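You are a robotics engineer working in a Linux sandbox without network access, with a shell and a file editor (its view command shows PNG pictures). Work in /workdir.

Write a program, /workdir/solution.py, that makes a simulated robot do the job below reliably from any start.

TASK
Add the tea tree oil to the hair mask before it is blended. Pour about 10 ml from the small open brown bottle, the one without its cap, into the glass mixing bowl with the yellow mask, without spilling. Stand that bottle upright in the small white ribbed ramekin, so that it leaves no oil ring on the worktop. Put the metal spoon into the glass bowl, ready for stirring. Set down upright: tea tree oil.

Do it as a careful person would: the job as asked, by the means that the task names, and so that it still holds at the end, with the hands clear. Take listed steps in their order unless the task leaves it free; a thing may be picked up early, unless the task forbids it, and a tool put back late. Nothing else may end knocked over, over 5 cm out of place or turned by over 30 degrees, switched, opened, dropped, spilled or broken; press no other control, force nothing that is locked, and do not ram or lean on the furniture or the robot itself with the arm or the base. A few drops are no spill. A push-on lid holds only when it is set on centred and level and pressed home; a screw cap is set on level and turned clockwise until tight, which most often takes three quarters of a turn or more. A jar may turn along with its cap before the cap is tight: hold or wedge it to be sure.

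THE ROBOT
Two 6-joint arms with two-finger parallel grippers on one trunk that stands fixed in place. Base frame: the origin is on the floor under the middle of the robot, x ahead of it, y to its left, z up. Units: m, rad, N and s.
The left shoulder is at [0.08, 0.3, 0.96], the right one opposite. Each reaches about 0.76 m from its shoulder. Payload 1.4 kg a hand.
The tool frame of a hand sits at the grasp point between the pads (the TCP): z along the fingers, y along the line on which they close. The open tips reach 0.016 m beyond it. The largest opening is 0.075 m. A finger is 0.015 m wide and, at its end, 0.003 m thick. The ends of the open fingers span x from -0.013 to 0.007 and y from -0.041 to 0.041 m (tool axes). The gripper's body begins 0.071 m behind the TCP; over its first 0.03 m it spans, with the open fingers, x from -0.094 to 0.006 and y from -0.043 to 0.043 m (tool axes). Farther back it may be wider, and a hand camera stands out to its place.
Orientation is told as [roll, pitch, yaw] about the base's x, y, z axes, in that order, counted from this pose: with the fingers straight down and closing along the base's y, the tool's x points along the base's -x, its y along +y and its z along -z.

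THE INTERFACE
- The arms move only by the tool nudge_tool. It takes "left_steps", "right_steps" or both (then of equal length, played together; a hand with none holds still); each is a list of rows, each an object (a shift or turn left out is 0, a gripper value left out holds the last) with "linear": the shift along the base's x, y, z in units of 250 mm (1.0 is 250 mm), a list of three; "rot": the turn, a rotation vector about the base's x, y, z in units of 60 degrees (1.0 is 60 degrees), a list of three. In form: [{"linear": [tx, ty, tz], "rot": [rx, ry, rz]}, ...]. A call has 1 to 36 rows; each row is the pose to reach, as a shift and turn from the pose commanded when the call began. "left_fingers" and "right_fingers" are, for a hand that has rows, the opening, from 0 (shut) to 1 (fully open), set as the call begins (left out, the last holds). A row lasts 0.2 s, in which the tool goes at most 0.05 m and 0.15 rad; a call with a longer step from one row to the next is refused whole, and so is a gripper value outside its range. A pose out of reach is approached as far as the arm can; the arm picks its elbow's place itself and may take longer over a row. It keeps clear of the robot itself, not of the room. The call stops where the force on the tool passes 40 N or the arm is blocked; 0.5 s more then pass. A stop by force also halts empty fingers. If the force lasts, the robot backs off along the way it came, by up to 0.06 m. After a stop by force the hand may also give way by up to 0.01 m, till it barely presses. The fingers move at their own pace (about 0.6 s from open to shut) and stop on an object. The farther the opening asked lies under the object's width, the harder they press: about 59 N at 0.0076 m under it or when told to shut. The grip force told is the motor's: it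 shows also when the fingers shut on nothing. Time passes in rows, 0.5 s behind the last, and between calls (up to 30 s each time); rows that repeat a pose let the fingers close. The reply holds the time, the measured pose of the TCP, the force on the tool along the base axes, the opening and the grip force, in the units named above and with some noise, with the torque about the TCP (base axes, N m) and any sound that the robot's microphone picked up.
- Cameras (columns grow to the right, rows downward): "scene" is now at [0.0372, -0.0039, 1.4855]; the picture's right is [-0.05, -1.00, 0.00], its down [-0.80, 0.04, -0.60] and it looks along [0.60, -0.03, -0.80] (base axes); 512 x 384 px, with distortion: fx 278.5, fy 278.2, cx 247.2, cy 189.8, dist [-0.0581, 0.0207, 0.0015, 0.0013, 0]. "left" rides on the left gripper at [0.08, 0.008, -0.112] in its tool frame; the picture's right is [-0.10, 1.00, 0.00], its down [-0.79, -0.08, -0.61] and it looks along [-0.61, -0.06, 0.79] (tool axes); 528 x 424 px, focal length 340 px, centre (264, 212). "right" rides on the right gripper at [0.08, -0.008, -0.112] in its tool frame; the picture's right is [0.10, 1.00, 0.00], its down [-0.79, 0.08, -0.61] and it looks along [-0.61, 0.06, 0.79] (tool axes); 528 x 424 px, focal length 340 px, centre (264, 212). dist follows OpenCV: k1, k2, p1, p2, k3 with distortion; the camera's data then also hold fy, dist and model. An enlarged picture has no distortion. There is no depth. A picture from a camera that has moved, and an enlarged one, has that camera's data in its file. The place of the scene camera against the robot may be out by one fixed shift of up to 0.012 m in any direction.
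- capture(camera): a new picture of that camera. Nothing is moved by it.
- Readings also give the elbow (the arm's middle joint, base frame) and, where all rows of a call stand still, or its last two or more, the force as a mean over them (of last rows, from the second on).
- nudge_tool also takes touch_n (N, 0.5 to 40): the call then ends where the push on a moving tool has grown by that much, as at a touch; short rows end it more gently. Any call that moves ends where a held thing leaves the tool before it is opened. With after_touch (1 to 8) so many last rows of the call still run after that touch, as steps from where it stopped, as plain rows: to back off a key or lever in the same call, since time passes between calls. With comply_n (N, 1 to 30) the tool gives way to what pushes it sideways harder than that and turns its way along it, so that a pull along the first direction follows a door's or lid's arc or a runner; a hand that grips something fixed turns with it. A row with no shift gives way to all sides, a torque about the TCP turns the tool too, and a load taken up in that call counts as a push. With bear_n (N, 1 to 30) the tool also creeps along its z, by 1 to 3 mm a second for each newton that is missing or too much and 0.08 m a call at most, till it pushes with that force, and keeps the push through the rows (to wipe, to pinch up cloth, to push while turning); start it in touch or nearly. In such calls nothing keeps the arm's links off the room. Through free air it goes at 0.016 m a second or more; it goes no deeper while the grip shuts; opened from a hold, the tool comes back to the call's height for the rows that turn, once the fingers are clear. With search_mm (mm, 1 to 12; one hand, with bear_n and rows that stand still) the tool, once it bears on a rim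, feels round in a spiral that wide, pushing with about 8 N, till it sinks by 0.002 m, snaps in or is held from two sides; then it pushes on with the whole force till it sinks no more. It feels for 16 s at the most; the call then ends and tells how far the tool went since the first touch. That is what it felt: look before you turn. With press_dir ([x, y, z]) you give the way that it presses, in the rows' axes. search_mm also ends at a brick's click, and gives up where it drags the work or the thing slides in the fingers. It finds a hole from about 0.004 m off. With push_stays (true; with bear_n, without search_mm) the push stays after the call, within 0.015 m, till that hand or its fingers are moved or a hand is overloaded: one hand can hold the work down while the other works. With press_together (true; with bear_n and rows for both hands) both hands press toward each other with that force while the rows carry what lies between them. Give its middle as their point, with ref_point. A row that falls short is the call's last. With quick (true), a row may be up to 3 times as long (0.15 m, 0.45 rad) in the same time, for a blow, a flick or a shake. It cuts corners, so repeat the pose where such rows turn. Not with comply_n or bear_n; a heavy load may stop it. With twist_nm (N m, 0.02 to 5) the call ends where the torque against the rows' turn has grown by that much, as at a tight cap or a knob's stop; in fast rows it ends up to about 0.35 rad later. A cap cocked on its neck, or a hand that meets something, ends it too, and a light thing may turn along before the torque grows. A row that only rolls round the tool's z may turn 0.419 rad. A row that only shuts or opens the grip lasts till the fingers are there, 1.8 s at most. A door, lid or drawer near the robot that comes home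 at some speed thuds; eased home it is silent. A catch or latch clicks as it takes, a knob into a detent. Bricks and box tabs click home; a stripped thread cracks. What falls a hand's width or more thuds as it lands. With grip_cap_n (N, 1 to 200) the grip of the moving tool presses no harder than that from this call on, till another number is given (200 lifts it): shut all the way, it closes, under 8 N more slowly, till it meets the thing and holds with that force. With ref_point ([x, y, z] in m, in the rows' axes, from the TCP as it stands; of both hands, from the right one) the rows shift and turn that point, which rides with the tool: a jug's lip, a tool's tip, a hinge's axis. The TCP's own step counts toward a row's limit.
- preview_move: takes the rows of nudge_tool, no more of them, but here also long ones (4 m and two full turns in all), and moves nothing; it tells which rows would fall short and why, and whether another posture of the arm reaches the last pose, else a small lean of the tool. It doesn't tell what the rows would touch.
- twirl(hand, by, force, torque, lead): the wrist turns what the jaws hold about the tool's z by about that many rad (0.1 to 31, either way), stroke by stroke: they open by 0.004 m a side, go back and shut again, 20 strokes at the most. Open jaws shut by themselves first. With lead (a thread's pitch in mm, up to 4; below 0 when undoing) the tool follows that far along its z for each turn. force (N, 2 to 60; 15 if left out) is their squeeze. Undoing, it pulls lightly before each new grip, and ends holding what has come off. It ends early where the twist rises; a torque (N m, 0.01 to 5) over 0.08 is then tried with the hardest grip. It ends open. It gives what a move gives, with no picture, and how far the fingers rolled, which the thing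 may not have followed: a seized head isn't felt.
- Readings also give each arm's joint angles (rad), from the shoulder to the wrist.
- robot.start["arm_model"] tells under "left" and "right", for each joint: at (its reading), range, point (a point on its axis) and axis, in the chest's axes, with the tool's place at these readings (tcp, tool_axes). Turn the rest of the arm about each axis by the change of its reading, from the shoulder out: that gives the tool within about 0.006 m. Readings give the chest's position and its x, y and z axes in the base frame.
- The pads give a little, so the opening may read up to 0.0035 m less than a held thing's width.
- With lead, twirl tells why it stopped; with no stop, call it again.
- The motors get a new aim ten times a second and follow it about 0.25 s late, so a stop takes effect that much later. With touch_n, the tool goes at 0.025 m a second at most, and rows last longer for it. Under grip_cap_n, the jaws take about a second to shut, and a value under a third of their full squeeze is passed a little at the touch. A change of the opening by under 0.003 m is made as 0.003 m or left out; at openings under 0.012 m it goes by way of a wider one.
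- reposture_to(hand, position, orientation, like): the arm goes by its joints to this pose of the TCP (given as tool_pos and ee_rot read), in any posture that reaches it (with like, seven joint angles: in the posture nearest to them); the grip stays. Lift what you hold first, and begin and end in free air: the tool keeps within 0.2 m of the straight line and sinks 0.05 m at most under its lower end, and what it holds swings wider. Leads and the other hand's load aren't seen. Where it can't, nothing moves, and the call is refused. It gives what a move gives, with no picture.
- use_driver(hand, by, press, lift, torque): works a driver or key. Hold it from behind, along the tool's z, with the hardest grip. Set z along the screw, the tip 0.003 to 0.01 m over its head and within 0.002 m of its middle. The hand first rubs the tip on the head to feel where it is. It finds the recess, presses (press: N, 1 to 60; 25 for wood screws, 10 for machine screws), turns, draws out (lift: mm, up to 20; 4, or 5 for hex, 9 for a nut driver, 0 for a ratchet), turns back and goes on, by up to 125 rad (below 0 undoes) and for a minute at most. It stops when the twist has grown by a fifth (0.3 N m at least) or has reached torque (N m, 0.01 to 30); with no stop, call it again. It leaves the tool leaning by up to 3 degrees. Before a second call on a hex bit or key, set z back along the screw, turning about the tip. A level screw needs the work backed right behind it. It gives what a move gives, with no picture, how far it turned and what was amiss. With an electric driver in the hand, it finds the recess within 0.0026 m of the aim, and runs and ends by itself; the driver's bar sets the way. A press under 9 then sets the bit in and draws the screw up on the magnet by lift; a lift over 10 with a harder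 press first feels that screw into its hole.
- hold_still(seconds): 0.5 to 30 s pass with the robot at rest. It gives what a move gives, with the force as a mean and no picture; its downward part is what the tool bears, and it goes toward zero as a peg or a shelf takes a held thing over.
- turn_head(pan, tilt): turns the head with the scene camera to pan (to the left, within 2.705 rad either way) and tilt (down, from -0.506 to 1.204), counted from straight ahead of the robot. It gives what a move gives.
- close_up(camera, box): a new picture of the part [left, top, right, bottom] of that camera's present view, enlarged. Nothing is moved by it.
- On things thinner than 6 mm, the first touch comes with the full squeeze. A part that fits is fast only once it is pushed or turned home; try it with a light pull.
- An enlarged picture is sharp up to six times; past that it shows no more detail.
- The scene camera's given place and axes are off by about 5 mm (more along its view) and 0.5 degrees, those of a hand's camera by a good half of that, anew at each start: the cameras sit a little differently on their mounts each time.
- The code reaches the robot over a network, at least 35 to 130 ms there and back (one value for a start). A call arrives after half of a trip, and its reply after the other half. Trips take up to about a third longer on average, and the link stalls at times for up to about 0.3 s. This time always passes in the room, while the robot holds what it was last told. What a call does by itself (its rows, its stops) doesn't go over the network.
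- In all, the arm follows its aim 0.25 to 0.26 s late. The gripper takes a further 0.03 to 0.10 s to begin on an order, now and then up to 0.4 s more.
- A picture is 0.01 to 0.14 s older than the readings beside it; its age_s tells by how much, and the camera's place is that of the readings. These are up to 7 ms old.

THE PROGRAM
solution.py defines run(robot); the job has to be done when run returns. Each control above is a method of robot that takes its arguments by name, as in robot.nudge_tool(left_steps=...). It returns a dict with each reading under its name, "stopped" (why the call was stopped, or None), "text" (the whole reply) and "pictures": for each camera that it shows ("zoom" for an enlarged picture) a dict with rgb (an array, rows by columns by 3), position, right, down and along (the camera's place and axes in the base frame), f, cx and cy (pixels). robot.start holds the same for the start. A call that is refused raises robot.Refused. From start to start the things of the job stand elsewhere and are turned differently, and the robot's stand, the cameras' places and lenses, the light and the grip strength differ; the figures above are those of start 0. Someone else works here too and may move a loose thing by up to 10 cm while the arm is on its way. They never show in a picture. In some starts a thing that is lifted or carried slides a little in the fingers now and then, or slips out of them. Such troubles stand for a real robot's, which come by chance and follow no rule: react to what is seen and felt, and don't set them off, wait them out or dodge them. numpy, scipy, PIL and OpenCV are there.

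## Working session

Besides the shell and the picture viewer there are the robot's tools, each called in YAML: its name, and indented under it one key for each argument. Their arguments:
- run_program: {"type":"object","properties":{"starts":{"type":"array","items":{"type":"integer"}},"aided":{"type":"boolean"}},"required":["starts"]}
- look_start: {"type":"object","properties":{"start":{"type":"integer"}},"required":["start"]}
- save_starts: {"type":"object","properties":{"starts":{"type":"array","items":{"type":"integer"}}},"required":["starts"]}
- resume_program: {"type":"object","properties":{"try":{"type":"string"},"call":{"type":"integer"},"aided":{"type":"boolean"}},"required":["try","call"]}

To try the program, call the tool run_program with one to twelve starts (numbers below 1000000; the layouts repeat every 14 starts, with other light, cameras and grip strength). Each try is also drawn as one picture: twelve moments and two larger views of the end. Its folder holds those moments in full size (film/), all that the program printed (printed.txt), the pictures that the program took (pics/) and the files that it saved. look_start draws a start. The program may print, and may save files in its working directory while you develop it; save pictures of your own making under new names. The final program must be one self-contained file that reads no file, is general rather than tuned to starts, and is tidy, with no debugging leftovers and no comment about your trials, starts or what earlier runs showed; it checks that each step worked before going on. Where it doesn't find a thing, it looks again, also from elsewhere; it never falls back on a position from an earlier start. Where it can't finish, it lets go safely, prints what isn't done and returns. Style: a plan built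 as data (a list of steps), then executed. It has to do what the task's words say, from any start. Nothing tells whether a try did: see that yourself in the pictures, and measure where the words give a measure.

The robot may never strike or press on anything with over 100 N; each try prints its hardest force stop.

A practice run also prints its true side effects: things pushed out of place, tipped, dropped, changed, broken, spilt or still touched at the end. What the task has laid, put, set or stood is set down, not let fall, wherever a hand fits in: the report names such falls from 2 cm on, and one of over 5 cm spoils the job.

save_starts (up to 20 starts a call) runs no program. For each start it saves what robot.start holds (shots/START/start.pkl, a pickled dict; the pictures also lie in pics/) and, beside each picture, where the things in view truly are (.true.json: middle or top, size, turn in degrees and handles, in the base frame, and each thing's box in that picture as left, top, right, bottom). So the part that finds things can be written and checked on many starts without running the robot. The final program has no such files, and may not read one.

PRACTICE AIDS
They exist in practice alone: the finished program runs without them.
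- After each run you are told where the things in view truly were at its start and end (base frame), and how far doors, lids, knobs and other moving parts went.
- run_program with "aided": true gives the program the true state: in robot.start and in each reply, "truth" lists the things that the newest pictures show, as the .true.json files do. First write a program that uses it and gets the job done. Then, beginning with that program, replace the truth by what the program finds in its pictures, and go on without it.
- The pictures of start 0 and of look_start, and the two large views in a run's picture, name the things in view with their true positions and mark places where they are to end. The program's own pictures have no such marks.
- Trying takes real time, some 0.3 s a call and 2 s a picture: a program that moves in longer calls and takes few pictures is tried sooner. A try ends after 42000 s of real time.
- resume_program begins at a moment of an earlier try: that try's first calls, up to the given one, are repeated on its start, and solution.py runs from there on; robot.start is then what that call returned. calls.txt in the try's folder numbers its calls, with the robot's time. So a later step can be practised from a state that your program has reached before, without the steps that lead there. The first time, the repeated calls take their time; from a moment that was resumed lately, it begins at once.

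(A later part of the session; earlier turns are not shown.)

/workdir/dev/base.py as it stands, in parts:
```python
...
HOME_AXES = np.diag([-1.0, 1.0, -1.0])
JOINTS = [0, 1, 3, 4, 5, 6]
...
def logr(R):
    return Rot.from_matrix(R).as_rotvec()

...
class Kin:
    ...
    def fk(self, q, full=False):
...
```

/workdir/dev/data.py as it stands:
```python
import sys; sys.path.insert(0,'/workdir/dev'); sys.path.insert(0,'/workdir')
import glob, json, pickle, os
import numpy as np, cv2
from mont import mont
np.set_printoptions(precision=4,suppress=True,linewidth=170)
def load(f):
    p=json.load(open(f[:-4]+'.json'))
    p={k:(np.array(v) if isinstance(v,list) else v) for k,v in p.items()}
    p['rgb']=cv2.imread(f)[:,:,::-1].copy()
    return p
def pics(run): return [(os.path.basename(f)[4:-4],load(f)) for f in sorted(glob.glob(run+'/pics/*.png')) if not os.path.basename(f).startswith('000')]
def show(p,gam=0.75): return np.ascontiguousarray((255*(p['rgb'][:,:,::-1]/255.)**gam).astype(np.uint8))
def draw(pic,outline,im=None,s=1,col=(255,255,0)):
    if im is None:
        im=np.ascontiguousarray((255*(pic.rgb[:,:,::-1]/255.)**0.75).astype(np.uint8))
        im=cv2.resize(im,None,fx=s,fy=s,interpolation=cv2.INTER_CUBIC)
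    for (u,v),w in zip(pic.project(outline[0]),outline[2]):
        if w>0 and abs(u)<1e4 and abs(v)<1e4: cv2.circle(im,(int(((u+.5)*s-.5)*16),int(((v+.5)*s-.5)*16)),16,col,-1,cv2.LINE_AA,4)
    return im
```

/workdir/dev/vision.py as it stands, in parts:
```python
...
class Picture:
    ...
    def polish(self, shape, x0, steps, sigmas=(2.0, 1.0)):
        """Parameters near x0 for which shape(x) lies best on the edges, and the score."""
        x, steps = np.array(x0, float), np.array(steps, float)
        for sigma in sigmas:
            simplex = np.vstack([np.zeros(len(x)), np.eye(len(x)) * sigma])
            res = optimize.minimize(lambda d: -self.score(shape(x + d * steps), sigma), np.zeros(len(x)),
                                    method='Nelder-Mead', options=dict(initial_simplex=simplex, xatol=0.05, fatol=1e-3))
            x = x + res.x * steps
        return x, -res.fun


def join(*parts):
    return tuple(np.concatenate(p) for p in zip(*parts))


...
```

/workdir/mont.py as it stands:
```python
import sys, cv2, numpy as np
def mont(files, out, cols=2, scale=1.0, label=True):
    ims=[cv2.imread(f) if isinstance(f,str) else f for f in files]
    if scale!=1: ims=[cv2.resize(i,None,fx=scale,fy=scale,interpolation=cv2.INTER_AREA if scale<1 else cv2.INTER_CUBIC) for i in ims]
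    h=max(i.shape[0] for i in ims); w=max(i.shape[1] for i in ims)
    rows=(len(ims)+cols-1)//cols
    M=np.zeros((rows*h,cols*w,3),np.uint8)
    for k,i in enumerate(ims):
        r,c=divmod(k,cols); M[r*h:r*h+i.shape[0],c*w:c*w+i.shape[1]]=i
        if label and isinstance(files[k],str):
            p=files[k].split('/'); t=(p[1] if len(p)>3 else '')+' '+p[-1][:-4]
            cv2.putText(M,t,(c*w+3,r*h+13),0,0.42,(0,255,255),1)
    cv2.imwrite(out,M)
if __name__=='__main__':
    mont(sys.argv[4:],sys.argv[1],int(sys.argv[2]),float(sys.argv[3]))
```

View /workdir/runs/005_start0/film.png

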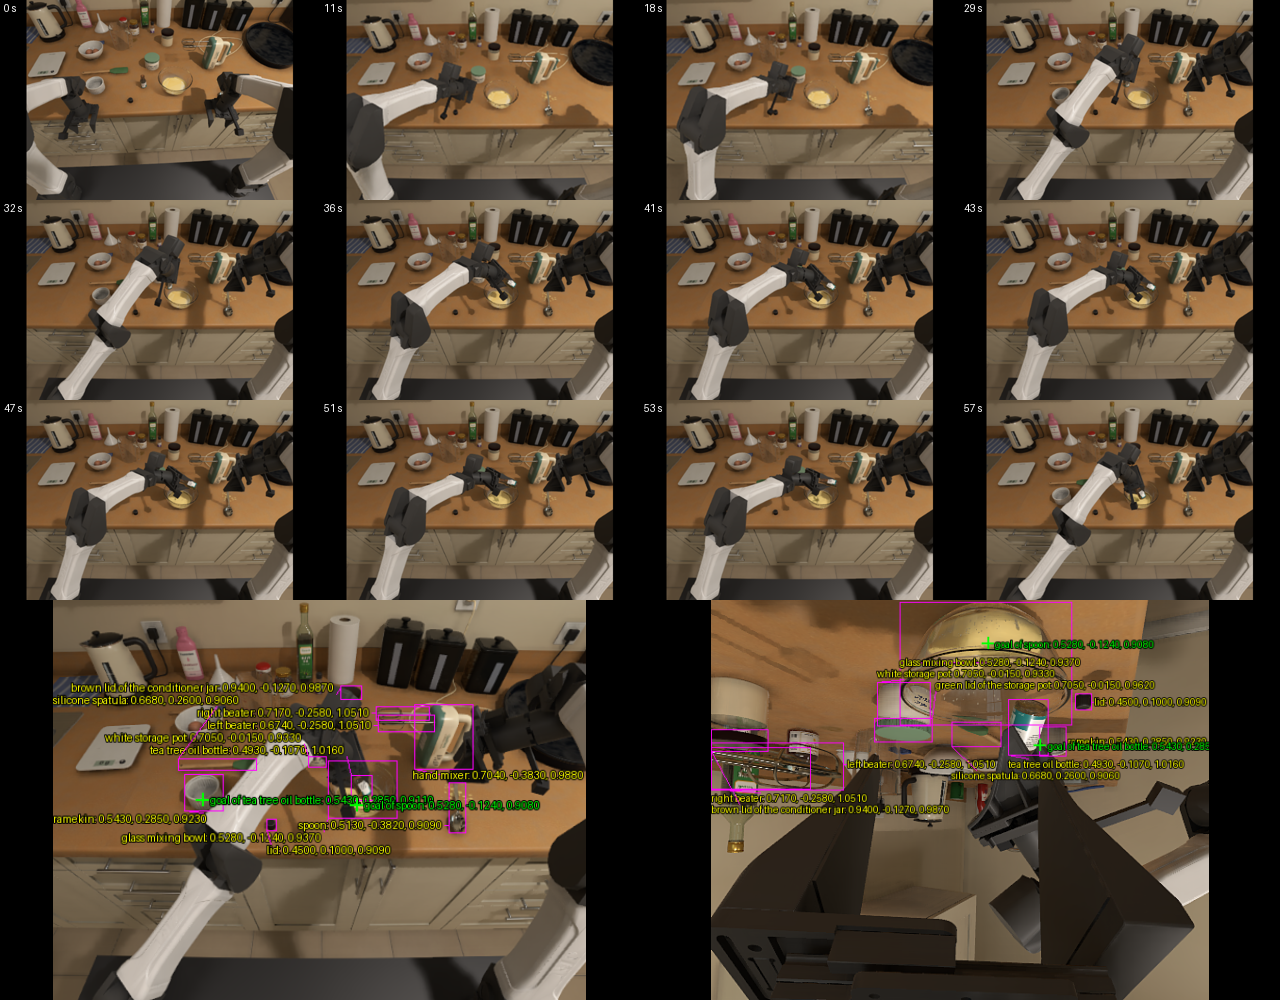

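```bash
cd /workdir; ls runs/005_start0/pics/*.png | xargs -n1 basename | tr '\n' ' '; python3 - <<'E'
import sys; sys.path.insert(0,'dev')
from data import *
P=pics('runs/005_start0')
L=[(n,p) for n,p in P if n=='left']
ims=[show(p,0.6) for n,p in L]
print(len(ims))
mont([ims[i] for i in (0,2,3,9,10,11)],'tmp/a.png',3,0.9)
E
```

```text
000_left.png 000_right.png 000_scene.png 010_left.png 013_left.png 016_left.png 018_left.png 019_zoom.png 024_scene.png 025_zoom.png 026_left.png 027_right.png 029_scene.png 030_zoom.png 031_left.png 032_right.png 034_scene.png 035_zoom.png 036_left.png 037_right.png 039_scene.png 040_zoom.png 041_left.png 042_right.png 044_scene.png 045_zoom.png 046_left.png 047_right.png 049_scene.png 050_zoom.png 051_left.png 052_right.png 054_scene.png 055_zoom.png 056_left.png 057_right.png 059_scene.png 060_zoom.png 061_left.png 062_right.png 064_scene.png 065_zoom.png 066_left.png 067_right.png 069_scene.png 070_zoom.png 071_left.png 072_right.png 074_scene.png 075_zoom.png 076_left.png 077_right.png 079_scene.png 080_zoom.png 081_left.png 082_right.png 084_left.png 085_zoom.png 086_right.png 087_scene.png 088_zoom.png 17
```

View /workdir/tmp/a.png

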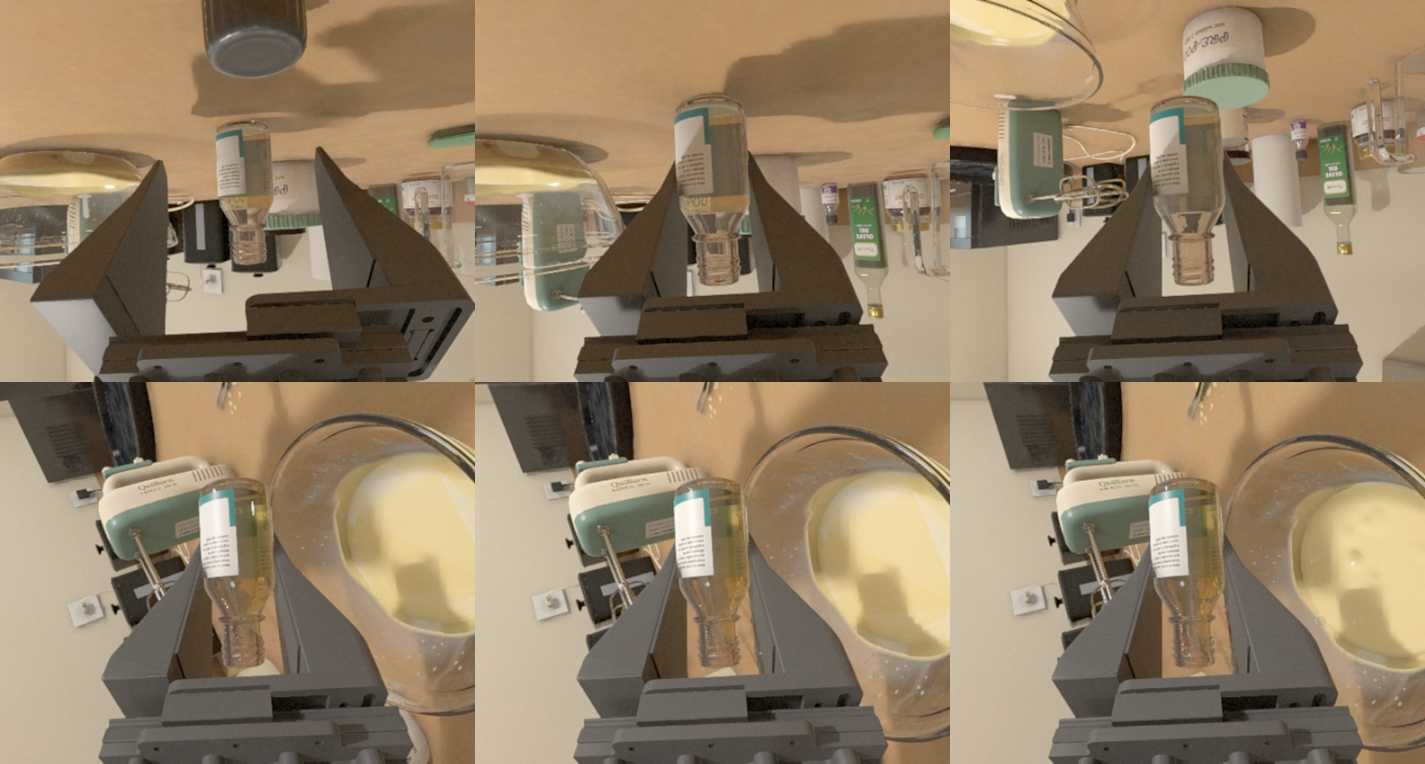

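```bash
cd /workdir; python3 - <<'E'
import sys; sys.path.insert(0,'dev')
from data import *
from base import *
for s in range(20):
    T={t['name']:t for f in glob.glob(f'shots/{s}/pics/*.true.json') for t in (lambda j: j if isinstance(j,list) else j.get('things',j))(json.load(open(f)))}
    o=[]
    for n in ('tea tree oil bottle','glass mixing bowl','ramekin','spoon','lid','hand mixer'):
        t=T.get(n); 
        o.append('%s'%( (t['centre'][:2],t.get('yaw')) if t else None,) if n in('tea tree oil bottle','spoon') else '%s'%(t['centre'][:2] if t else None))
    print(s,*o)
st=pickle.load(open('shots/0/start.pkl','rb'))
print(st.keys()); print({k:v for k,v in st['pictures']['left'].items() if k!='rgb'})
K=Kin(st['arm_model']['left'],np.array(st['chest position']))
print(K.point,K.axis,K.tcp,K.at)
log=pickle.load(open('runs/005_start0/log.pkl','rb'))
for c,p,n in log[::9]:
    q=np.array(n['left_joint angles'])[JOINTS]; P,R=K.fk(q)
    Rr=Rot.from_euler('xyz',n['left_ee_rot']).as_matrix()@HOME_AXES
    print(q,(P-n['left_tool_pos'])*1000,logr(R@Rr.T))
E
```

```text
0 ([0.544, 0.037], 18.0) [0.528, -0.124] [0.543, 0.285] ([0.513, -0.382], 162.0) [0.45, 0.1] [0.704, -0.383]
1 ([0.594, 0.123], 15.0) [0.557, -0.041] [0.524, 0.34] ([0.46, -0.304], 175.0) [0.45, 0.1] [0.704, -0.383]
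2 ([0.682, 0.154], 6.0) [0.617, -0.039] [0.684, 0.284] ([0.626, -0.296], 138.0) [0.6, 0.15] None
3 ([0.604, 0.054], 4.0) [0.488, -0.12] [0.427, 0.289] ([0.483, -0.329], -177.0) [0.45, 0.1] [0.704, -0.383]
4 ([0.619, 0.017], -102.0) [0.517, -0.169] [0.549, 0.301] None [0.45, 0.1] [0.704, -0.383]
5 ([0.449, 0.103], 64.0) [0.441, -0.11] [0.499, 0.343] ([0.481, -0.355], 5.0) [0.4, 0.1] [0.654, -0.383]
6 ([0.558, 0.137], -126.0) [0.456, -0.069] [0.519, 0.269] ([0.462, -0.311], -13.0) [0.45, 0.15] [0.704, -0.333]
7 ([0.545, 0.17], 39.0) [0.478, -0.09] [0.421, 0.168] ([0.441, -0.424], -43.0) [0.4, 0.05] [0.654, -0.433]
8 ([0.503, 0.095], -153.0) [0.468, -0.088] [0.413, 0.219] ([0.487, -0.314], -30.0) [0.4, 0.1] [0.654, -0.383]
9 ([0.562, 0.014], 97.0) [0.562, -0.128] [0.584, 0.239] ([0.545, -0.337], 116.0) [0.55, 0.1] [0.804, -0.383]
10 ([0.621, 0.051], -152.0) [0.489, -0.028] [0.488, 0.288] ([0.494, -0.241], 34.0) [0.45, 0.1] [0.704, -0.383]
11 ([0.455, 0.047], -175.0) [0.448, -0.114] [0.453, 0.193] ([0.397, -0.309], 33.0) [0.4, 0.1] [0.654, -0.383]
12 ([0.543, -0.008], 9.0) [0.419, -0.19] [0.466, 0.194] ([0.432, -0.384], 35.0) [0.4, 0.05] [0.654, -0.433]
13 ([0.665, 0.232], 136.0) [0.583, -0.055] [0.586, 0.357] ([0.548, -0.289], 152.0) [0.55, 0.1] [0.804, -0.383]
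14 ([0.544, 0.037], 18.0) [0.528, -0.124] [0.543, 0.285] ([0.513, -0.382], 162.0) [0.45, 0.1] [0.704, -0.383]
15 ([0.594, 0.123], 15.0) [0.557, -0.041] [0.524, 0.34] ([0.46, -0.304], 175.0) [0.45, 0.1] [0.704, -0.383]
16 ([0.682, 0.154], 6.0) [0.617, -0.039] [0.684, 0.284] ([0.626, -0.296], 138.0) [0.6, 0.15] None
17 ([0.604, 0.054], 4.0) [0.488, -0.12] [0.427, 0.289] ([0.483, -0.329], -177.0) [0.45, 0.1] [0.704, -0.383]
18 ([0.619, 0.017], -102.0) [0.517, -0.169] [0.549, 0.301] None [0.45, 0.1] [0.704, -0.383]
19 ([0.449, 0.103], 64.0) [0.441, -0.11] [0.499, 0.343] ([0.481, -0.355], 5.0) [0.4, 0.1] [0.654, -0.383]
dict_keys(['stopped', 'text', 't', 'left_tool_pos', 'left_ee_rot', 'left_ft_force', 'left_torque', 'left_opening', 'left_gripper_force', 'left_joint angles', 'left_elbow', 'right_tool_pos', 'right_ee_rot', 'right_ft_force', 'right_torque', 'right_opening', 'right_gripper_force', 'right_joint angles', 'right_elbow', 'chest position', 'chest axes', 'head pan, tilt', 'pictures', 'arm_model'])
{'position': array([0.2255, 0.3082, 0.9952]), 'right': array([0.106 , 0.9944, 0.0057]), 'down': array([ 0.7835, -0.087 ,  0.6153]), 'along': array([ 0.6123, -0.0608, -0.7883]), 'f': 339.7, 'cx': 264.0, 'cy': 212.0, 'age_s': 0.029}
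[[0.0601 0.3    0.9191]
 [0.0801 0.2999 0.96  ]
 [0.1172 0.2997 1.2214]
 [0.3501 0.2987 1.1244]
 [0.39   0.2985 1.0506]
 [0.3506 0.2988 1.0151]] [[ 0.      0.     -1.    ]
 [ 0.0045  1.      0.    ]
 [ 0.0045  1.      0.    ]
 [ 0.0045  1.      0.    ]
 [ 1.     -0.0045  0.0048]
 [-0.0049 -0.0041  1.    ]] [0.3073 0.2998 0.8839] [ 0.0045  0.141   2.0644  0.9313  1.575  -0.0047]
[ 0.524  0.323  1.794  0.08   1.571 -0.002] [-0.019  -0.2855  0.2477] [ 0.0002 -0.0007 -0.0016]
[0.752 0.892 0.34  1.026 1.908 0.297] [0.4173 0.2833 0.3651] [ 0.0004 -0.0014  0.0021]
[0.675 0.689 0.958 0.44  1.312 1.251] [0.3717 0.5613 0.6415] [-0.0012  0.0005  0.0007]
[0.635 0.689 1.091 0.279 1.129 1.309] [0.5691 0.4275 0.1368] [0.0002 0.0004 0.0018]
[0.623 0.677 1.194 0.122 1.061 1.443] [-0.1833 -0.177   0.1427] [ 0.0001  0.0004 -0.0016]
[ 0.604  0.674  1.299 -0.112  0.965  1.672] [ 0.0483  0.0064 -0.1491] [ 0.0002  0.0001 -0.0013]
[0.712 0.899 0.354 0.944 1.499 0.862] [-0.0501 -0.4733  0.6542] [-0.0012 -0.0008 -0.001 ]
```

```bash
mkdir -p /workdir/src; cd /workdir; cat > src/a_core.py <<'E'
"""Pours about 10 ml of tea tree oil into the hair mask, stands the bottle in the ramekin
and lays the spoon in the bowl.

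Things are found by fitting their outlines to pictures: first in the scene camera, then, at every
approach, in the camera of the hand that works on them. Poses are 4x4 matrices in the base frame.
"""
import itertools

import cv2
import numpy as np
from scipy import ndimage, optimize, spatial
from scipy.spatial.transform import Rotation

PI = np.pi
DEG = PI / 180
X, Y, UP = np.eye(3)
WORKTOP = 0.90


# ---------------------------------------------------------------- geometry

def unit(v):
    return np.asarray(v, float) / np.linalg.norm(v)


def shift(v):
    pose = np.eye(4)
    pose[:3, 3] = v
    return pose


def turn(v):
    pose = np.eye(4)
    pose[:3, :3] = cv2.Rodrigues(np.asarray(v, float))[0]
    return pose


def frame(origin, axes):
    pose = shift(origin)
    pose[:3, :3] = Rotation.from_matrix(np.transpose(axes)).as_matrix()
    return pose


def about(point, v):
    """A turn by the rotation vector v about a point."""
    return shift(point) @ turn(v) @ shift(-point)


inv = np.linalg.inv


def place(pose, points):
    return np.asarray(points) @ pose[:3, :3].T + pose[:3, 3]


def difference(to, start):
    """Shift and rotation vector that lead from one pose to another."""
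    return to[:3, 3] - start[:3, 3], Rotation.from_matrix(to[:3, :3] @ start[:3, :3].T).as_rotvec()


def blend(start, to, share):
    move, rot = difference(to, start)
    return shift(move * share) @ about(start[:3, 3], rot * share) @ start


def heading_of(v):
    return np.arctan2(v[1], v[0])


def tilt_of(pose):
    return np.arccos(np.clip(pose[2, 2], -1, 1))


def hand_pose(point, heading, lean):
    """The tool at a point, its fingers leaning from straight down toward a heading."""
    return shift(point) @ turn(UP * heading) @ turn(-Y * lean) @ np.diag([-1.0, 1, -1, 1])


E
cat > src/b_vision.py <<'E'
# ---------------------------------------------------------------- pictures and outlines

class Picture:
    """An undistorted picture with its camera pose."""

    def __init__(self, data, correction=np.eye(4)):
        self.rgb = np.asarray(data['rgb'])
        self.pose = correction @ frame(data['position'], [data['right'], data['down'], data['along']])
        self.f = float(data['f'])
        self.centre = np.array([data['cx'], data['cy']], float) - 0.5
        self.size = np.array(self.rgb.shape[1::-1])
        self.fields = {}

    @property
    def eye(self):
        return self.pose[:3, 3]

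    def depth(self, points):
        return (points - self.eye) @ self.pose[:3, 2]

    def project(self, points):
        d = (points - self.eye) @ self.pose[:3, :3]
        return self.centre + self.f * d[..., :2] / np.maximum(d[..., 2:], 1e-3)

    def ray(self, pixel):
        return self.pose[:3, :3] @ np.r_[(pixel - self.centre) / self.f, 1]

    def shows(self, points):
        pixels = self.project(points)
        return ((pixels >= 0) & (pixels <= self.size - 1)).all(-1)

    def colours(self, points):
        u, v = np.moveaxis(self.project(points), -1, 0)
        return np.stack([ndimage.map_coordinates(self.rgb[..., k], [v, u], float, 1, 'nearest') for k in range(3)], -1)

    def edges(self, blur):
        """Edge directions as doubled-angle vectors, of a length near 1 on any clear edge."""
        if blur not in self.fields:
            image = cv2.GaussianBlur(np.log(self.rgb.astype(np.float32) + 20), (0, 0), 1.0)
            gx, gy = cv2.Sobel(image, -1, 1, 0) / 8, cv2.Sobel(image, -1, 0, 1) / 8
            xx, yy, xy = (gx * gx).sum(2), (gy * gy).sum(2), (gx * gy).sum(2)
            grain = max(6 * np.median(xx + yy), 0.02 ** 2)
            field = np.dstack([xx - yy, 2 * xy]) / (xx + yy + grain)[..., None]
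            field *= np.minimum((xx + yy) / grain / 30, 1)[..., None] ** 0.12
            self.fields[blur] = cv2.GaussianBlur(field, (0, 0), blur) if blur > 1 else field
        return self.fields[blur]

    def marks(self, outline):
        """Pixels of an outline, and its weighted normals there as doubled-angle vectors."""
        points, tangents, weights = outline
        pixels = self.project(points)
        t = self.project(points + 1e-4 * tangents) - pixels
        t /= np.linalg.norm(t, axis=1, keepdims=True) + 1e-12
        normals = np.stack([t[:, 1] ** 2 - t[:, 0] ** 2, -2 * t[:, 0] * t[:, 1]], 1)
        return pixels, normals * (weights / weights.sum())[:, None]

    def score(self, outline, blur=1.0):
        """About the share of an outline that lies on edges."""
        pixels, normals = self.marks(outline)
        field = self.edges(blur)
        return sum(ndimage.map_coordinates(field[..., k], pixels.T[::-1], order=1) @ normals[:, k] for k in (0, 1))

    def slide(self, outline, reach):
        """The best score of an outline that is shifted by up to `reach` pixels, and that shift."""
        pixels, normals = self.marks(outline)
        field, r = self.edges(2.0), int(reach)
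        total = np.zeros((2 * r + 1, 2 * r + 1), np.float32)
        for (u, v), normal in zip(np.round(pixels).astype(int).tolist(), normals.astype(np.float32)):
            u0, u1 = max(u - r, 0), min(u + r + 1, self.size[0])
            v0, v1 = max(v - r, 0), min(v + r + 1, self.size[1])
            if u0 < u1 and v0 < v1:
                total[v0 - v + r:v1 - v + r, u0 - u + r:u1 - u + r] += field[v0:v1, u0:u1] @ normal
        row, column = np.unravel_index(total.argmax(), total.shape)
        return float(total[row, column]), np.array([column - r, row - r], float)


class Round:
    """A round thing with its origin in its foot. The side is a list of (height, radius); a ring is
    (height, radius, first angle, last angle, weight), with the angle 0 facing the eye."""

    def __init__(self, name, side, rings, spacing):
        self.name = name
        heights, radii = np.transpose(side)
        run = np.r_[0, np.cumsum(np.hypot(np.diff(heights), np.diff(radii)))]
        at = np.arange(spacing / 2, run[-1], spacing)
        (z0, self.z, z1), (r0, self.r, r1) = (np.interp(at + [[-5e-4], [0], [5e-4]], run, v) for v in (heights, radii))
        self.slope = (r1 - r0) / np.maximum(z1 - z0, 1e-5)
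        self.rings = np.array([(z, r, angle, weight) for z, r, first, last, weight in rings
                               for angle in np.linspace(first, last, max(3, int(r * (last - first) / spacing)))])
        self.height = self.rings[:, 0].max()
        self.middle = UP * self.height / 2
        self.extent = max(self.rings[:, 1].max(), self.height / 2)
        shell = np.r_[np.c_[self.z, self.r][::2], np.unique(self.rings[:, :2], axis=0)]
        self.surface = np.array([(r * np.cos(a), r * np.sin(a), z) for z, r in shell
                                 for a in np.arange(0, 2 * PI, 0.006 / r)])

    def outline(self, pose, eye):
        foot, axis = pose[:3, 3], pose[:3, 2]
        high = (eye - foot) @ axis
        front = eye - foot - high * axis
        across = unit(np.cross(axis, front))
        facing = (self.r + self.slope * (high - self.z)) / np.linalg.norm(front)
        grazing = np.arccos(np.clip(facing, -1, 1))
        z, r, angle, weight = self.rings.T
        out = np.r_[grazing, -grazing, angle][:, None]
        out = np.cos(out) * unit(front) + np.sin(out) * across
        sides = 2 * len(self.z)
        points = foot + np.r_[self.z, self.z, z][:, None] * axis + np.r_[self.r, self.r, r][:, None] * out
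        tangents = np.r_[axis + out[:sides] * np.tile(self.slope, 2)[:, None], np.cross(axis, out[sides:])]
        return points, tangents, np.r_[np.tile(np.abs(facing) < 1, 2), weight]

    def turn_axes(self, pose, eye):
        """The two axes about which it can lean: the first shows as a roll in the picture."""
        across = unit(np.cross(pose[:3, 2], eye - pose[:3, 3]))
        return np.array([np.cross(across, pose[:3, 2]), across])


BOTTLE = Round('bottle',
               [(0.002, 0.0154), (0.004, 0.0159), (0.0425, 0.0159), (0.047, 0.0149), (0.051, 0.0127), (0.0575, 0.009),
                (0.0595, 0.0104), (0.0615, 0.0086), (0.067, 0.0086), (0.069, 0.009), (0.079, 0.009)],
               [(0.0795, 0.0084, -PI, PI, 0.7), (0.001, 0.0146, -1.3, 1.3, 1.0), (0.0595, 0.0104, -1.4, 1.4, 0.5),
                (0.040, 0.016, -1.3, 1.3, 0.6), (0.0045, 0.016, -1.3, 1.3, 0.4)], 0.002)
BOWL = Round('bowl', [(0.03, 0.063), (0.05, 0.0745), (0.068, 0.0805)],
             [(0.074, 0.0842, -PI, PI, 1.0), (0.074, 0.0807, -PI, PI, 1.0)], 0.006)
RAMEKIN = Round('ramekin', [(0.003, 0.0416), (0.038, 0.0436)],
                [(0.0445, 0.045, 1.2, 2 * PI - 1.2, 1.0), (0.0455, 0.0405, -PI, PI, 0.6),
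                 (0.001, 0.0406, -1.3, 1.3, 1.0)], 0.004)


def slide_fit(picture, model, guesses, reach):
    """The best of the guessed poses after shifting each across the view by up to `reach`, with its score."""
    results = []
    for pose in guesses:
        middle = place(pose, model.middle)
        depth = picture.depth(middle)
        score, pixels = picture.slide(model.outline(pose, picture.eye), min(reach * picture.f / depth, 150))
        results.append((score, shift(picture.eye + picture.ray(picture.project(middle) + pixels) * depth - middle) @ pose))
    return max(results, key=lambda result: result[0])


def polish_fit(picture, model, pose, free_turns):
    """The nearby pose whose outline lies best on the edges, with its score."""
    for blur in (2.0, 1.0):
        middle = place(pose, model.middle)
        view = unit(middle - picture.eye)
        across = unit(np.cross(view, picture.pose[:3, 1]))
        pixel = picture.depth(middle) / picture.f
        moves = pixel * np.array([across, np.cross(view, across), view * picture.depth(middle) / model.extent])
        turns = (pixel / model.extent * model.turn_axes(pose, picture.eye) * [[1], [2]])[:free_turns]

        def moved(x):
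            return shift(x[:3] @ moves) @ about(middle, x[3:] @ turns) @ pose

        start = np.zeros(3 + free_turns)
        best = optimize.minimize(lambda x: -picture.score(model.outline(moved(x), picture.eye), blur), start,
                                 method='Nelder-Mead', options=dict(
                                     initial_simplex=np.vstack([start, np.eye(len(start)) * blur]), xatol=0.05, fatol=1e-3))
        pose = moved(best.x)
    return -best.fun, pose


def fit(picture, model, guess, reach, scales=(1.0,), rolls=(0.0,), pitches=(0.0,), free_turns=2):
    """Score and pose of a thing near the guess; `scales` are tried on its distance from the eye."""
    middle = place(guess, model.middle)
    axes = model.turn_axes(guess, picture.eye)
    guesses = [shift((middle - picture.eye) * (scale - 1)) @ about(middle, [roll, pitch] @ axes) @ guess
               for scale, roll, pitch in itertools.product(scales, rolls, pitches)]
    return polish_fit(picture, model, slide_fit(picture, model, guesses, reach)[1], free_turns)


E
```

```text
(no output)
```

```bash
cd /workdir; cat > src/c_arm.py <<'E'
# ---------------------------------------------------------------- the robot

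class Trouble(Exception):
    """A step did not work; `again` names the step to go back to, if there is one."""

    def __init__(self, reason, again=None):
        super().__init__(reason)
        self.again = again


class Link:
    """The robot with its latest readings."""

    def __init__(self, robot):
        self.robot, self.state = robot, dict(robot.start)

    def call(self, control, **arguments):
        reply = getattr(self.robot, control)(**arguments)
        self.state.update(reply)
        return reply

    def close_up(self, camera, view, point, half_width):
        """An enlarged picture round a point; `view` is what that camera now sees in full."""
        half = np.clip(half_width * view.f / max(view.depth(point), 0.02) / view.size[0], 1 / 12, 1 / 2) * view.size
        middle = np.clip(view.project(point), half, view.size - half)
        box = np.round(np.r_[middle - half, middle + half]).astype(int).tolist()
        return self.call('close_up', camera=camera, box=box)['pictures']['zoom']


class Arm:
    """One arm. Its joints truly stand a little off their readings; these offsets are learnt from
    how upright and how high the things on the worktop appear in the hand's camera."""

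    JOINTS = [0, 1, 3, 4, 5, 6]

    def __init__(self, link, side):
        self.link, self.side = link, side
        model, chest = link.state['arm_model'][side], np.array(link.state['chest position'])
        self.zero, self.limits, points, axes = (np.array(model[key])[self.JOINTS] for key in ('at', 'range', 'point', 'axis'))
        self.points, self.axes = points + chest, axes / np.linalg.norm(axes, axis=1, keepdims=True)
        self.tool = frame(model['tcp'] + chest, model['tool_axes'])
        self.offsets, self.doubt, self.learnt_at = np.zeros(6), np.eye(6) * (2 * DEG) ** 2, self.zero
        self.view = Picture(link.state['pictures'][side])
        self.mount = inv(self.read_pose()) @ self.view.pose

    def chain(self, joints):
        """The tool's pose, and a point on each joint's axis with its direction."""
        pose, points, axes = np.eye(4), [], []
        for point, axis, angle in zip(self.points, self.axes, joints - self.zero):
            points.append(pose[:3, :3] @ point + pose[:3, 3])
            axes.append(pose[:3, :3] @ axis)
            step = turn(axis * angle)
            step[:3, 3] = point - step[:3, :3] @ point
            pose = pose @ step
        return pose @ self.tool, np.array(points), np.array(axes)

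    def pose_at(self, joints):
        return self.chain(joints)[0]

    def solve(self, target, joints):
        """Joints near the given ones that put the tool at the target, or None."""
        for _ in range(30):
            pose, points, axes = self.chain(joints)
            error = np.r_[target[:3, 3] - pose[:3, 3], 0.2 * cv2.Rodrigues(target[:3, :3] @ pose[:3, :3].T)[0].ravel()]
            if np.abs(error).max() < 5e-5:
                return joints
            jacobian = np.c_[np.cross(axes, pose[:3, 3] - points), 0.2 * axes]
            step = np.linalg.solve(jacobian @ jacobian.T + 1e-5 * np.eye(6), jacobian @ error)
            joints = joints + step * min(1.0, 0.4 / np.abs(step).max())
        return None

    def margin(self, joints):
        """How far the joints stay from the ends of their ranges."""
        if joints is None:
            return -1.0
        read = joints - self.offsets
        return min((read - self.limits[:, 0]).min(), (self.limits[:, 1] - read).min())

    def reach(self, target, near=None, margin=0.08):
        joints = self.solve(target, self.zero if near is None else near)
        return joints if self.margin(joints) >= margin else None

    def reading(self, name):
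        return self.link.state[f'{self.side}_{name}']

    def read_pose(self):
        axes = Rotation.from_euler('xyz', self.reading('ee_rot')).as_matrix()
        return frame(self.reading('tool_pos'), axes.T) @ hand_pose(np.zeros(3), 0, 0)

    def joints(self):
        read = np.array(self.reading('joint angles'))[self.JOINTS]
        finer = self.solve(self.read_pose(), read)
        return (read if finer is None or np.abs(finer - read).max() > 0.02 else finer) + self.offsets

    def pose(self):
        return self.pose_at(self.joints())

    def learn(self, model, pose, errors):
        """Corrects the offsets by a thing seen standing on the worktop; gives its corrected pose."""
        joints = self.joints()
        before, points, axes = self.chain(joints)
        middle = place(pose, model.middle)
        leans = model.turn_axes(pose, place(before, self.mount[:3, 3]))
        miss = np.r_[WORKTOP + model.middle[2] - middle[2], leans @ np.cross(pose[:3, 2], UP)]
        effect = np.vstack([np.cross(axes, middle - points)[:, 2], leans @ axes.T])
        self.doubt += np.eye(6) * (0.5 * DEG) ** 2 * np.linalg.norm(joints - self.learnt_at)
        gain = self.doubt @ effect.T @ inv(effect @ self.doubt @ effect.T + np.diag(np.square(errors)))
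        self.offsets = self.offsets + gain @ miss
        self.doubt -= gain @ effect @ self.doubt
        self.learnt_at = self.joints()
        return self.pose() @ inv(before) @ pose

    def look(self, point=None, half_width=None):
        """A picture of the hand's camera, enlarged round a point if one is given."""
        self.view.pose = self.pose() @ self.mount
        if point is None:
            data = self.link.call('capture', camera=self.side)['pictures'][self.side]
        else:
            data = self.link.close_up(self.side, self.view, point, half_width)
        return Picture(data, self.pose() @ inv(self.read_pose()))

    def play(self, path, pace=1.0, **options):
        """Moves through a list of joint angles, starting and stopping softly; gives the stop, if any."""
        path = np.array([self.joints(), *path])
        poses = [self.pose_at(joints - self.offsets) for joints in path]
        lengths = [max(np.linalg.norm(move) / 0.03, np.linalg.norm(rot) / 0.09)
                   for move, rot in map(difference, poses[1:], poses)]
        run = np.r_[0, np.cumsum(lengths)]
        count = int(1.5 * run[-1] / pace) + 2
        at = run[-1] * (1 - np.cos(np.linspace(0, PI, count + 1))) / 2
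        poses = [self.pose_at(joints - self.offsets) for joints in np.transpose([np.interp(at, run, q) for q in path.T])]
        for first in range(0, count, 36):
            rows = [{'linear': (move / 0.25).tolist(), 'rot': (rot / (60 * DEG)).tolist()}
                    for move, rot in (difference(pose, poses[first]) for pose in poses[first + 1:first + 37])]
            stopped = self.link.call('nudge_tool', **{f'{self.side}_steps': rows}, **options)['stopped']
            if stopped:
                return stopped
        return None

    def follow(self, path, pace=1.0):
        stopped = self.play(path, pace)
        if stopped:
            raise Trouble(f'the {self.side} arm was stopped: {stopped}')

    def swing(self, goal, start=None):
        """A path on which all joints move evenly."""
        start = self.joints() if start is None else start
        return list(np.linspace(start, goal, int(np.abs(goal - start).max() / 0.08) + 2)[1:])

    def trace(self, poses, start=None, margin=0.02):
        """Joint angles along straight lines through the poses, or None where they are out of reach."""
        path = [self.joints() if start is None else start]
        for goal in poses:
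            begin = self.pose_at(path[-1])
            move, rot = difference(goal, begin)
            for share in np.linspace(0, 1, int(max(np.linalg.norm(move) / 0.02, np.linalg.norm(rot) / 0.1)) + 2)[1:]:
                path.append(self.reach(blend(begin, goal, share), path[-1], margin))
                if path[-1] is None:
                    return None
        return path[1:]

    def move(self, *poses, pace=1.0, within=None):
        """Moves along straight lines; with `within`, makes up for the sag till it is that near."""
        for _ in range(4):
            path = self.trace(poses)
            if path is None:
                raise Trouble(f'a pose is out of reach of the {self.side} arm')
            self.follow(path, pace)
            poses = poses[-1:]
            move, rot = difference(poses[0], self.pose())
            if within is None or max(np.linalg.norm(move), 0.15 * np.linalg.norm(rot)) < within:
                return

    def fingers(self, opening, force=200):
        """Opens or shuts the fingers to a width; gives the width at which they stop."""
        self.link.call('nudge_tool', grip_cap_n=force,
                       **{f'{self.side}_steps': [{}] * 8, f'{self.side}_fingers': opening / 0.075})
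        return self.reading('opening')


E
cat > dev/exp1.py <<'E'
import sys, pickle
src=''.join(open('/workdir/src/'+f).read() for f in ('a_core.py','b_vision.py','c_arm.py'))
exec(compile(src,'src','exec'))
np.set_printoptions(precision=1,suppress=True,linewidth=170)
NAMES={'bottle':'tea tree oil bottle','bowl':'glass mixing bowl','ramekin':'ramekin','spoon':'spoon'}
LOG=[]
class RLink(Link):
    T={}
    def call(self,c,**k):
        r=super().call(c,**k)
        if 'reach' in r['text']: print('!!',[l for l in r['text'].split('\n') if 'reach' in l])
        if 'truth' in r: self.T.update({t['name']:t for t in r['truth']})
        LOG.append((c,k,r))
        return r
def dump(): pickle.dump(LOG,open('log.pkl','wb'))

def park(arm):
    s=1 if arm.side=='left' else -1
    p=arm.pose()
    if p[2,3]<0.98: arm.move(shift(UP*(0.99-p[2,3]))@p)
    arm.follow(arm.swing(arm.reach(hand_pose([0.26,s*0.6,1.13],s*0.98,0.7))))

ERR={'bottle':(0.002,0.5*DEG,2.5*DEG),'bowl':(0.002,0.7*DEG,0.7*DEG),'ramekin':(0.002,1*DEG,1*DEG)}
def sight(arm,model,guess,reach,wide,tag=''):
    pic=arm.look() if wide or model is BOWL else arm.look(place(guess,model.middle),model.extent*2.2)
    if wide: s,pose=fit(pic,model,guess,reach,(0.88,0.94,1,1.06,1.12),(-4*DEG,0,4*DEG),(-5*DEG,0,5*DEG))
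    else: s,pose=fit(pic,model,guess,reach,(0.96,1,1.04))
    t=arm.link.T[NAMES[model.name]]
    leans=model.turn_axes(pose,pic.eye)
    pre=np.r_[(place(pose,model.middle)[2]-0.9-model.middle[2])*1000,leans@np.cross(pose[:3,2],UP)/DEG]
    pose=arm.learn(model,pose,ERR[model.name])
    m=place(pose,model.middle)
    print(tag,model.name,'%.2f'%s,'innov',pre,'xyz err',(m-t['centre'])*1000,'off',arm.offsets/DEG)
    return shift(m-model.middle)

def hover(arm,point,hd,back,up,lean):
    for l in np.arange(lean,1.3,0.05):
        q=arm.reach(hand_pose(point-back*np.array([np.cos(hd),np.sin(hd),0])+UP*up,hd,l))
        if q is not None: return q

def run(robot):
  try:
    link=RLink(robot); link.T.update({t['name']:t for t in robot.start['truth']})
    L,R=Arm(link,'left'),Arm(link,'right')
    park(L); park(R)
    link.call('turn_head',pan=0.0,tilt=0.88)
    scene=Picture(link.call('capture',camera='scene')['pictures']['scene'])
    W={n:shift(np.r_[link.T[NAMES[n]]['centre'][:2],0.9]) for n in ('bottle','bowl','ramekin')}
    rad=lambda p: heading_of(p-L.points[0])
    c=W['ramekin'][:3,3]
    L.follow(L.swing(hover(L,c,rad(c),0.03,0.16,0.6)))
    W['ramekin']=sight(L,RAMEKIN,W['ramekin'],0.04,True)
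    c=W['bowl'][:3,3]
    L.follow(L.swing(hover(L,c,rad(c),0.05,0.19,0.6)))
    W['bowl']=sight(L,BOWL,W['bowl'],0.04,True)
    b=W['bottle'][:3,3]; hb=rad(b)
    obs=[(np.array(link.T[n]['centre'][:2]),r) for n,r in (('glass mixing bowl',.085),('ramekin',.045),('lid',.012)) if n in link.T]
    best=None
    for dh in np.radians(np.arange(-40,41,5)):
        d=np.array([np.cos(hb+dh),np.sin(hb+dh)]); n=np.array([-d[1],d[0]])
        pts=[b[:2]-d*s for s in (0.14,0.16,0.18)]+[b[:2]-d*0.07+n*s for s in (-.04,.04)]
        sc=min(min(np.linalg.norm(x-o)-r for x in pts for o,r in obs),0.04)-0.01*abs(dh)
        if best is None or sc>best[0]: best=(sc,hb+dh)
    hd=best[1]; d=np.array([np.cos(hd),np.sin(hd),0]); TH=54*DEG
    L.follow(L.swing(hover(L,b,hd,0.07,0.15,0.7)))
    L.fingers(0.064)
    W['bottle']=sight(L,BOTTLE,W['bottle'],0.03,True)
    grasp=lambda: hand_pose(W['bottle'][:3,3]-0.003*d+UP*0.035,hd,TH)
    L.move(shift(-0.03*d+UP*0.04)@grasp(),pace=0.7)
    W['bottle']=sight(L,BOTTLE,W['bottle'],0.015,False)
    L.move(grasp(),pace=0.4,within=0.002)
    W['bottle']=sight(L,BOTTLE,W['bottle'],0.01,False)
    print('at grasp',(place(inv(grasp()),L.pose()[:3,3]))*1000, difference(L.pose(),grasp())[1]/DEG)
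    held0=inv(L.pose())@W['bottle']
    print('opening',L.fingers(0,30))
    L.move(shift(UP*0.02)@L.pose(),pace=0.3)
    L.move(shift(UP*0.11-0.03*d)@L.pose(),pace=0.7)
    def inhand(held,tag):
        g=L.pose()@held
        pic=L.look(place(g,BOTTLE.middle),0.075)
        s,p=fit(pic,BOTTLE,g,0.006,(1,),(-3*DEG,0,3*DEG))
        h=inv(L.pose())@p
        t=link.T[NAMES['bottle']]
        print(tag,'%.2f'%s,'mid',place(h,BOTTLE.middle)*1000,'lean %.1f roll %.1f'%(np.arctan2(-h[0,2],-h[2,2])/DEG,np.arcsin(h[1,2])/DEG),'tilt %.1f/%.1f true %d'%(tilt_of(p)/DEG,tilt_of(g)/DEG,t['tilt']),'err',(place(p,BOTTLE.middle)-t['centre'])*1000)
        return h
    print('lean0 %.1f roll0 %.1f'%(np.arctan2(-held0[0,2],-held0[2,2])/DEG,np.arcsin(held0[1,2])/DEG))
    held=inhand(held0,'held')
    lean=np.arctan2(-held0[0,2],-held0[2,2])
    held=shift(place(held,BOTTLE.middle))@inv(hand_pose(np.zeros(3),0,lean))@shift(-BOTTLE.middle)
    w=W['bowl'][:3,3]; hw=rad(w)
    def pp(az,psi,tilt,mouth): return shift(mouth)@turn(UP*az)@turn(Y*tilt)@turn(UP*psi)@shift(-UP*0.08)@inv(held)
    mouth=w+UP*0.125-0.012*np.array([np.cos(hw),np.sin(hw),0])
    cands=[]
    for s in (1,-1):
        for a in range(80,131,10):
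            az=hw-s*a*DEG; psi=s*62*DEG
            qs=[L.reach(pp(az,psi,t*DEG,mouth)) for t in (58,75,92)]
            m=min(L.margin(q) for q in qs)
            cands.append((round(m,2),s,a))
    print(sorted(cands)[::-1][:6])
    _,s,a=max(c for c in cands if c[1]==SIDE) ; az=hw-s*a*DEG; psi=s*62*DEG
    up=L.joints()
    path=L.swing(L.reach(pp(az,psi,58*DEG,mouth+UP*0.02),margin=0.02))
    print('path tilt max %.0f minz %.3f'%(max(tilt_of(L.pose_at(q)@held) for q in path)/DEG,min(L.pose_at(q)[2,3] for q in path)))
    L.follow(path,0.7)
    W['bowl']=sight(L,BOWL,W['bowl'],0.015,False,'pre')
    w=W['bowl'][:3,3]; mouth=w+UP*0.125-0.012*np.array([np.cos(hw),np.sin(hw),0])
    last=58
    for t in (68,72,74,76,78,80,82):
        L.move(*[pp(az,psi,x*DEG,mouth) for x in np.linspace(last,t,3)[1:]],pace=0.4); last=t
        L.look(place(L.pose()@held,UP*0.075),0.035)
        link.call('hold_still',seconds=1.5)
        inhand(held,'t%d'%t)
    W['bowl']=sight(L,BOWL,W['bowl'],0.015,False,'end')
    inhand(held,'end')
    link.call('close_up',camera='scene',box=link_box(scene,mouth-UP*0.04,0.13))
    L.move(*[pp(az,psi,x*DEG,mouth) for x in (75,66,58)],pace=0.5)
    link.call('hold_still',seconds=1.5)
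    L.follow(L.swing(up),0.7)
    inhand(held,'up')
    # present
    for hdg in (-20,-70):
        P=np.array([0.42,0.02,1.06])
        q=L.reach(shift(P)@turn(UP*hdg*DEG)@inv(held))
        if q is None: print('no present',hdg); continue
        L.follow(L.swing(q),0.7)
        link.call('close_up',camera='scene',box=link_box(scene,P+UP*0.04,0.06))
    for hr,ln in ((70,55),(70,30),(30,45)):
        T=hand_pose(np.zeros(3),hr*DEG,ln*DEG)
        T=shift(P+UP*0.04-place(T@R.mount,UP*0.26))@T
        q=R.reach(T)
        if q is None: print('no right',hr,ln); continue
        R.follow(R.swing(q))
        R.look(P+UP*0.04,0.07)
  finally: dump()
def link_box(view,point,hw):
    half=np.clip(hw*view.f/view.depth(point)/view.size[0],1/12,1/2)*view.size
    m=np.clip(view.project(point),half,view.size-half)
    return np.round(np.r_[m-half,m+half]).astype(int).tolist()
SIDE=1
E
echo "exec(open('/workdir/dev/exp1.py').read())" > solution.py
```

```text
(no output)
```

run_program:
  starts: [0]
  aided: true

```text
start 0: the program crashed; ended at 45 s after 21 calls; force stops 0; side effects: tea tree oil is still touched; picture: runs/007_start0/film.png
truly, at the start (base frame, m): tea tree oil bottle middle [0.544, 0.037, 0.94], turned 18.0 degrees; glass mixing bowl middle [0.528, -0.124, 0.937], turned 174.0 degrees; ramekin middle [0.543, 0.285, 0.923], turned 140.0 degrees; spoon middle [0.513, -0.382, 0.909], turned 162.0 degrees; lid middle [0.45, 0.1, 0.909], turned -90.0 degrees; silicone spatula middle [0.668, 0.26, 0.906], turned -87.0 degrees; top left kitchen unit drawer middle [0.628, 0.478, 0.77], slid to 0.0 (shut 0.0, open 0.475); middle kitchen unit cupboard door middle [0.429, -0.371, 0.505], turned to 0.0 degrees (shut 0.0, open 94.0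); hand mixer middle [0.704, -0.383, 0.988], turned -88.0 degrees; left beater middle [0.674, -0.258, 1.051], turned 90.0 degrees; right beater middle [0.717, -0.258, 1.051], turned 90.0 degrees; second left kitchen unit drawer middle [0.628, 0.478, 0.628], slid to 0.0 (shut 0.0, open 0.475)
truly, at the end (base frame, m): tea tree oil bottle middle [0.513, 0.053, 1.05], turned 19.0 degrees; glass mixing bowl middle [0.528, -0.124, 0.937], turned 174.0 degrees; ramekin middle [0.543, 0.285, 0.923], turned 140.0 degrees; spoon middle [0.513, -0.382, 0.909], turned 162.0 degrees; lid middle [0.45, 0.1, 0.909], turned -90.0 degrees; green lid of the storage pot middle [0.705, -0.015, 0.962], turned -84.0 degrees; white storage pot middle [0.705, -0.015, 0.933], turned -84.0 degrees; silicone spatula middle [0.668, 0.26, 0.906], turned -87.0 degrees; left beater middle [0.674, -0.258, 1.051], turned 90.0 degrees; right beater middle [0.717, -0.258, 1.051], turned 90.0 degrees; comb middle [0.46, -0.86, 0.902], turned -95.0 degrees; left mixer spindle middle [0.674, -0.333, 1.051], turned to -0.0 degrees (shut 0.0, open 360.0); measuring jug middle [0.915, 0.175, 0.972], turned -125.0 degrees; right mixer spindle middle [0.717, -0.333, 1.051], turned to 0.0 degrees (shut 0.0, open 360.0); egg bowl middle [0.825, 0.36, 0.934], turned -90.0 degrees
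truly, parts that move: top left kitchen unit drawer slides from 0 (shut) to 475 (open) mm: 0 at the start, 0 to 0 on the way, 0 at the end; middle kitchen unit cupboard door turns from 0 (shut) to 94 (open) degrees: 0 at the start, 0 to 0 on the way, 0 at the end; second left kitchen unit drawer slides from 0 (shut) to 475 (open) mm: 0 at the start, 0 to 0 on the way, 0 at the end; kitchen scale tare button slides from 0 (shut) to 2 (open) mm: -0 at the start, -0 to -0 on the way, -0 at the end; left mixer spindle turns from 0 (shut) to 360 (open) degrees: -0 at the start, -0 to -0 on the way, -0 at the end; right mixer spindle turns from 0 (shut) to 360 (open) degrees: 0 at the start, 0 to 0 on the way, 0 at the end
 ramekin 0.71 innov [20.4  1.8 -4.9] xyz err [-8.  -5.6  0.5] off [ 0.   0.8  1.2  2.4 -0.9  0.6]
 bowl 0.29 innov [10.3 -0.   5.7] xyz err [ 22.3 -47.    2.6] off [-0.3  4.9 -1.3 -2.4 -0.9  1.2]
 bottle 0.64 innov [-3.1 -1.8 -4.3] xyz err [ 32.6 -18.1  -0.7] off [-0.8  4.7 -1.6 -1.8  0.7  1.3]
 bottle 0.55 innov [-3.  -0.7 -4.1] xyz err [ 18.4 -11.   -0.9] off [-1.1  4.4 -1.8 -1.3  0.5  0.5]
 bottle 0.49 innov [-4.2 -0.1 -1.1] xyz err [ 9.8 -6.8 -1.4] off [-1.1  4.  -1.6 -1.1  0.4  0.4]
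at grasp [-8.3 -1.   5.6] [-0.1 -0.5 -0.2]
opening 0.0298
lean0 54.6 roll0 0.1
held 0.67 mid [ 1.4  0.5 -8.1] lean 53.0 roll -0.0 tilt 0.7/2.0 true 2 err [ 12.8 -12.2   1. ]
[(-1.0, 1, 130), (-1.0, 1, 120), (-1.0, 1, 110), (-1.0, 1, 100), (-1.0, 1, 90), (-1.0, 1, 80)]
Traceback (most recent call last):
  File "<string>", line 103, in run
  File "src", line 396, in swing
TypeError: unsupported operand type(s) for -: 'NoneType' and 'float'
```

```bash
cd /workdir; ls runs/007_start0/pics/*.png | xargs -n1 basename | tr '\n' ' '; python3 - <<'E'
import sys; sys.path.insert(0,'dev')
from data import *
P=pics('runs/007_start0')
mont([show(p,0.7) for n,p in P[1:]],'tmp/a.png',3,0.9)
E
```

```text
000_left.png 000_right.png 000_scene.png 008_scene.png 011_left.png 014_left.png 018_left.png 020_zoom.png 023_zoom.png 028_zoom.png 
```

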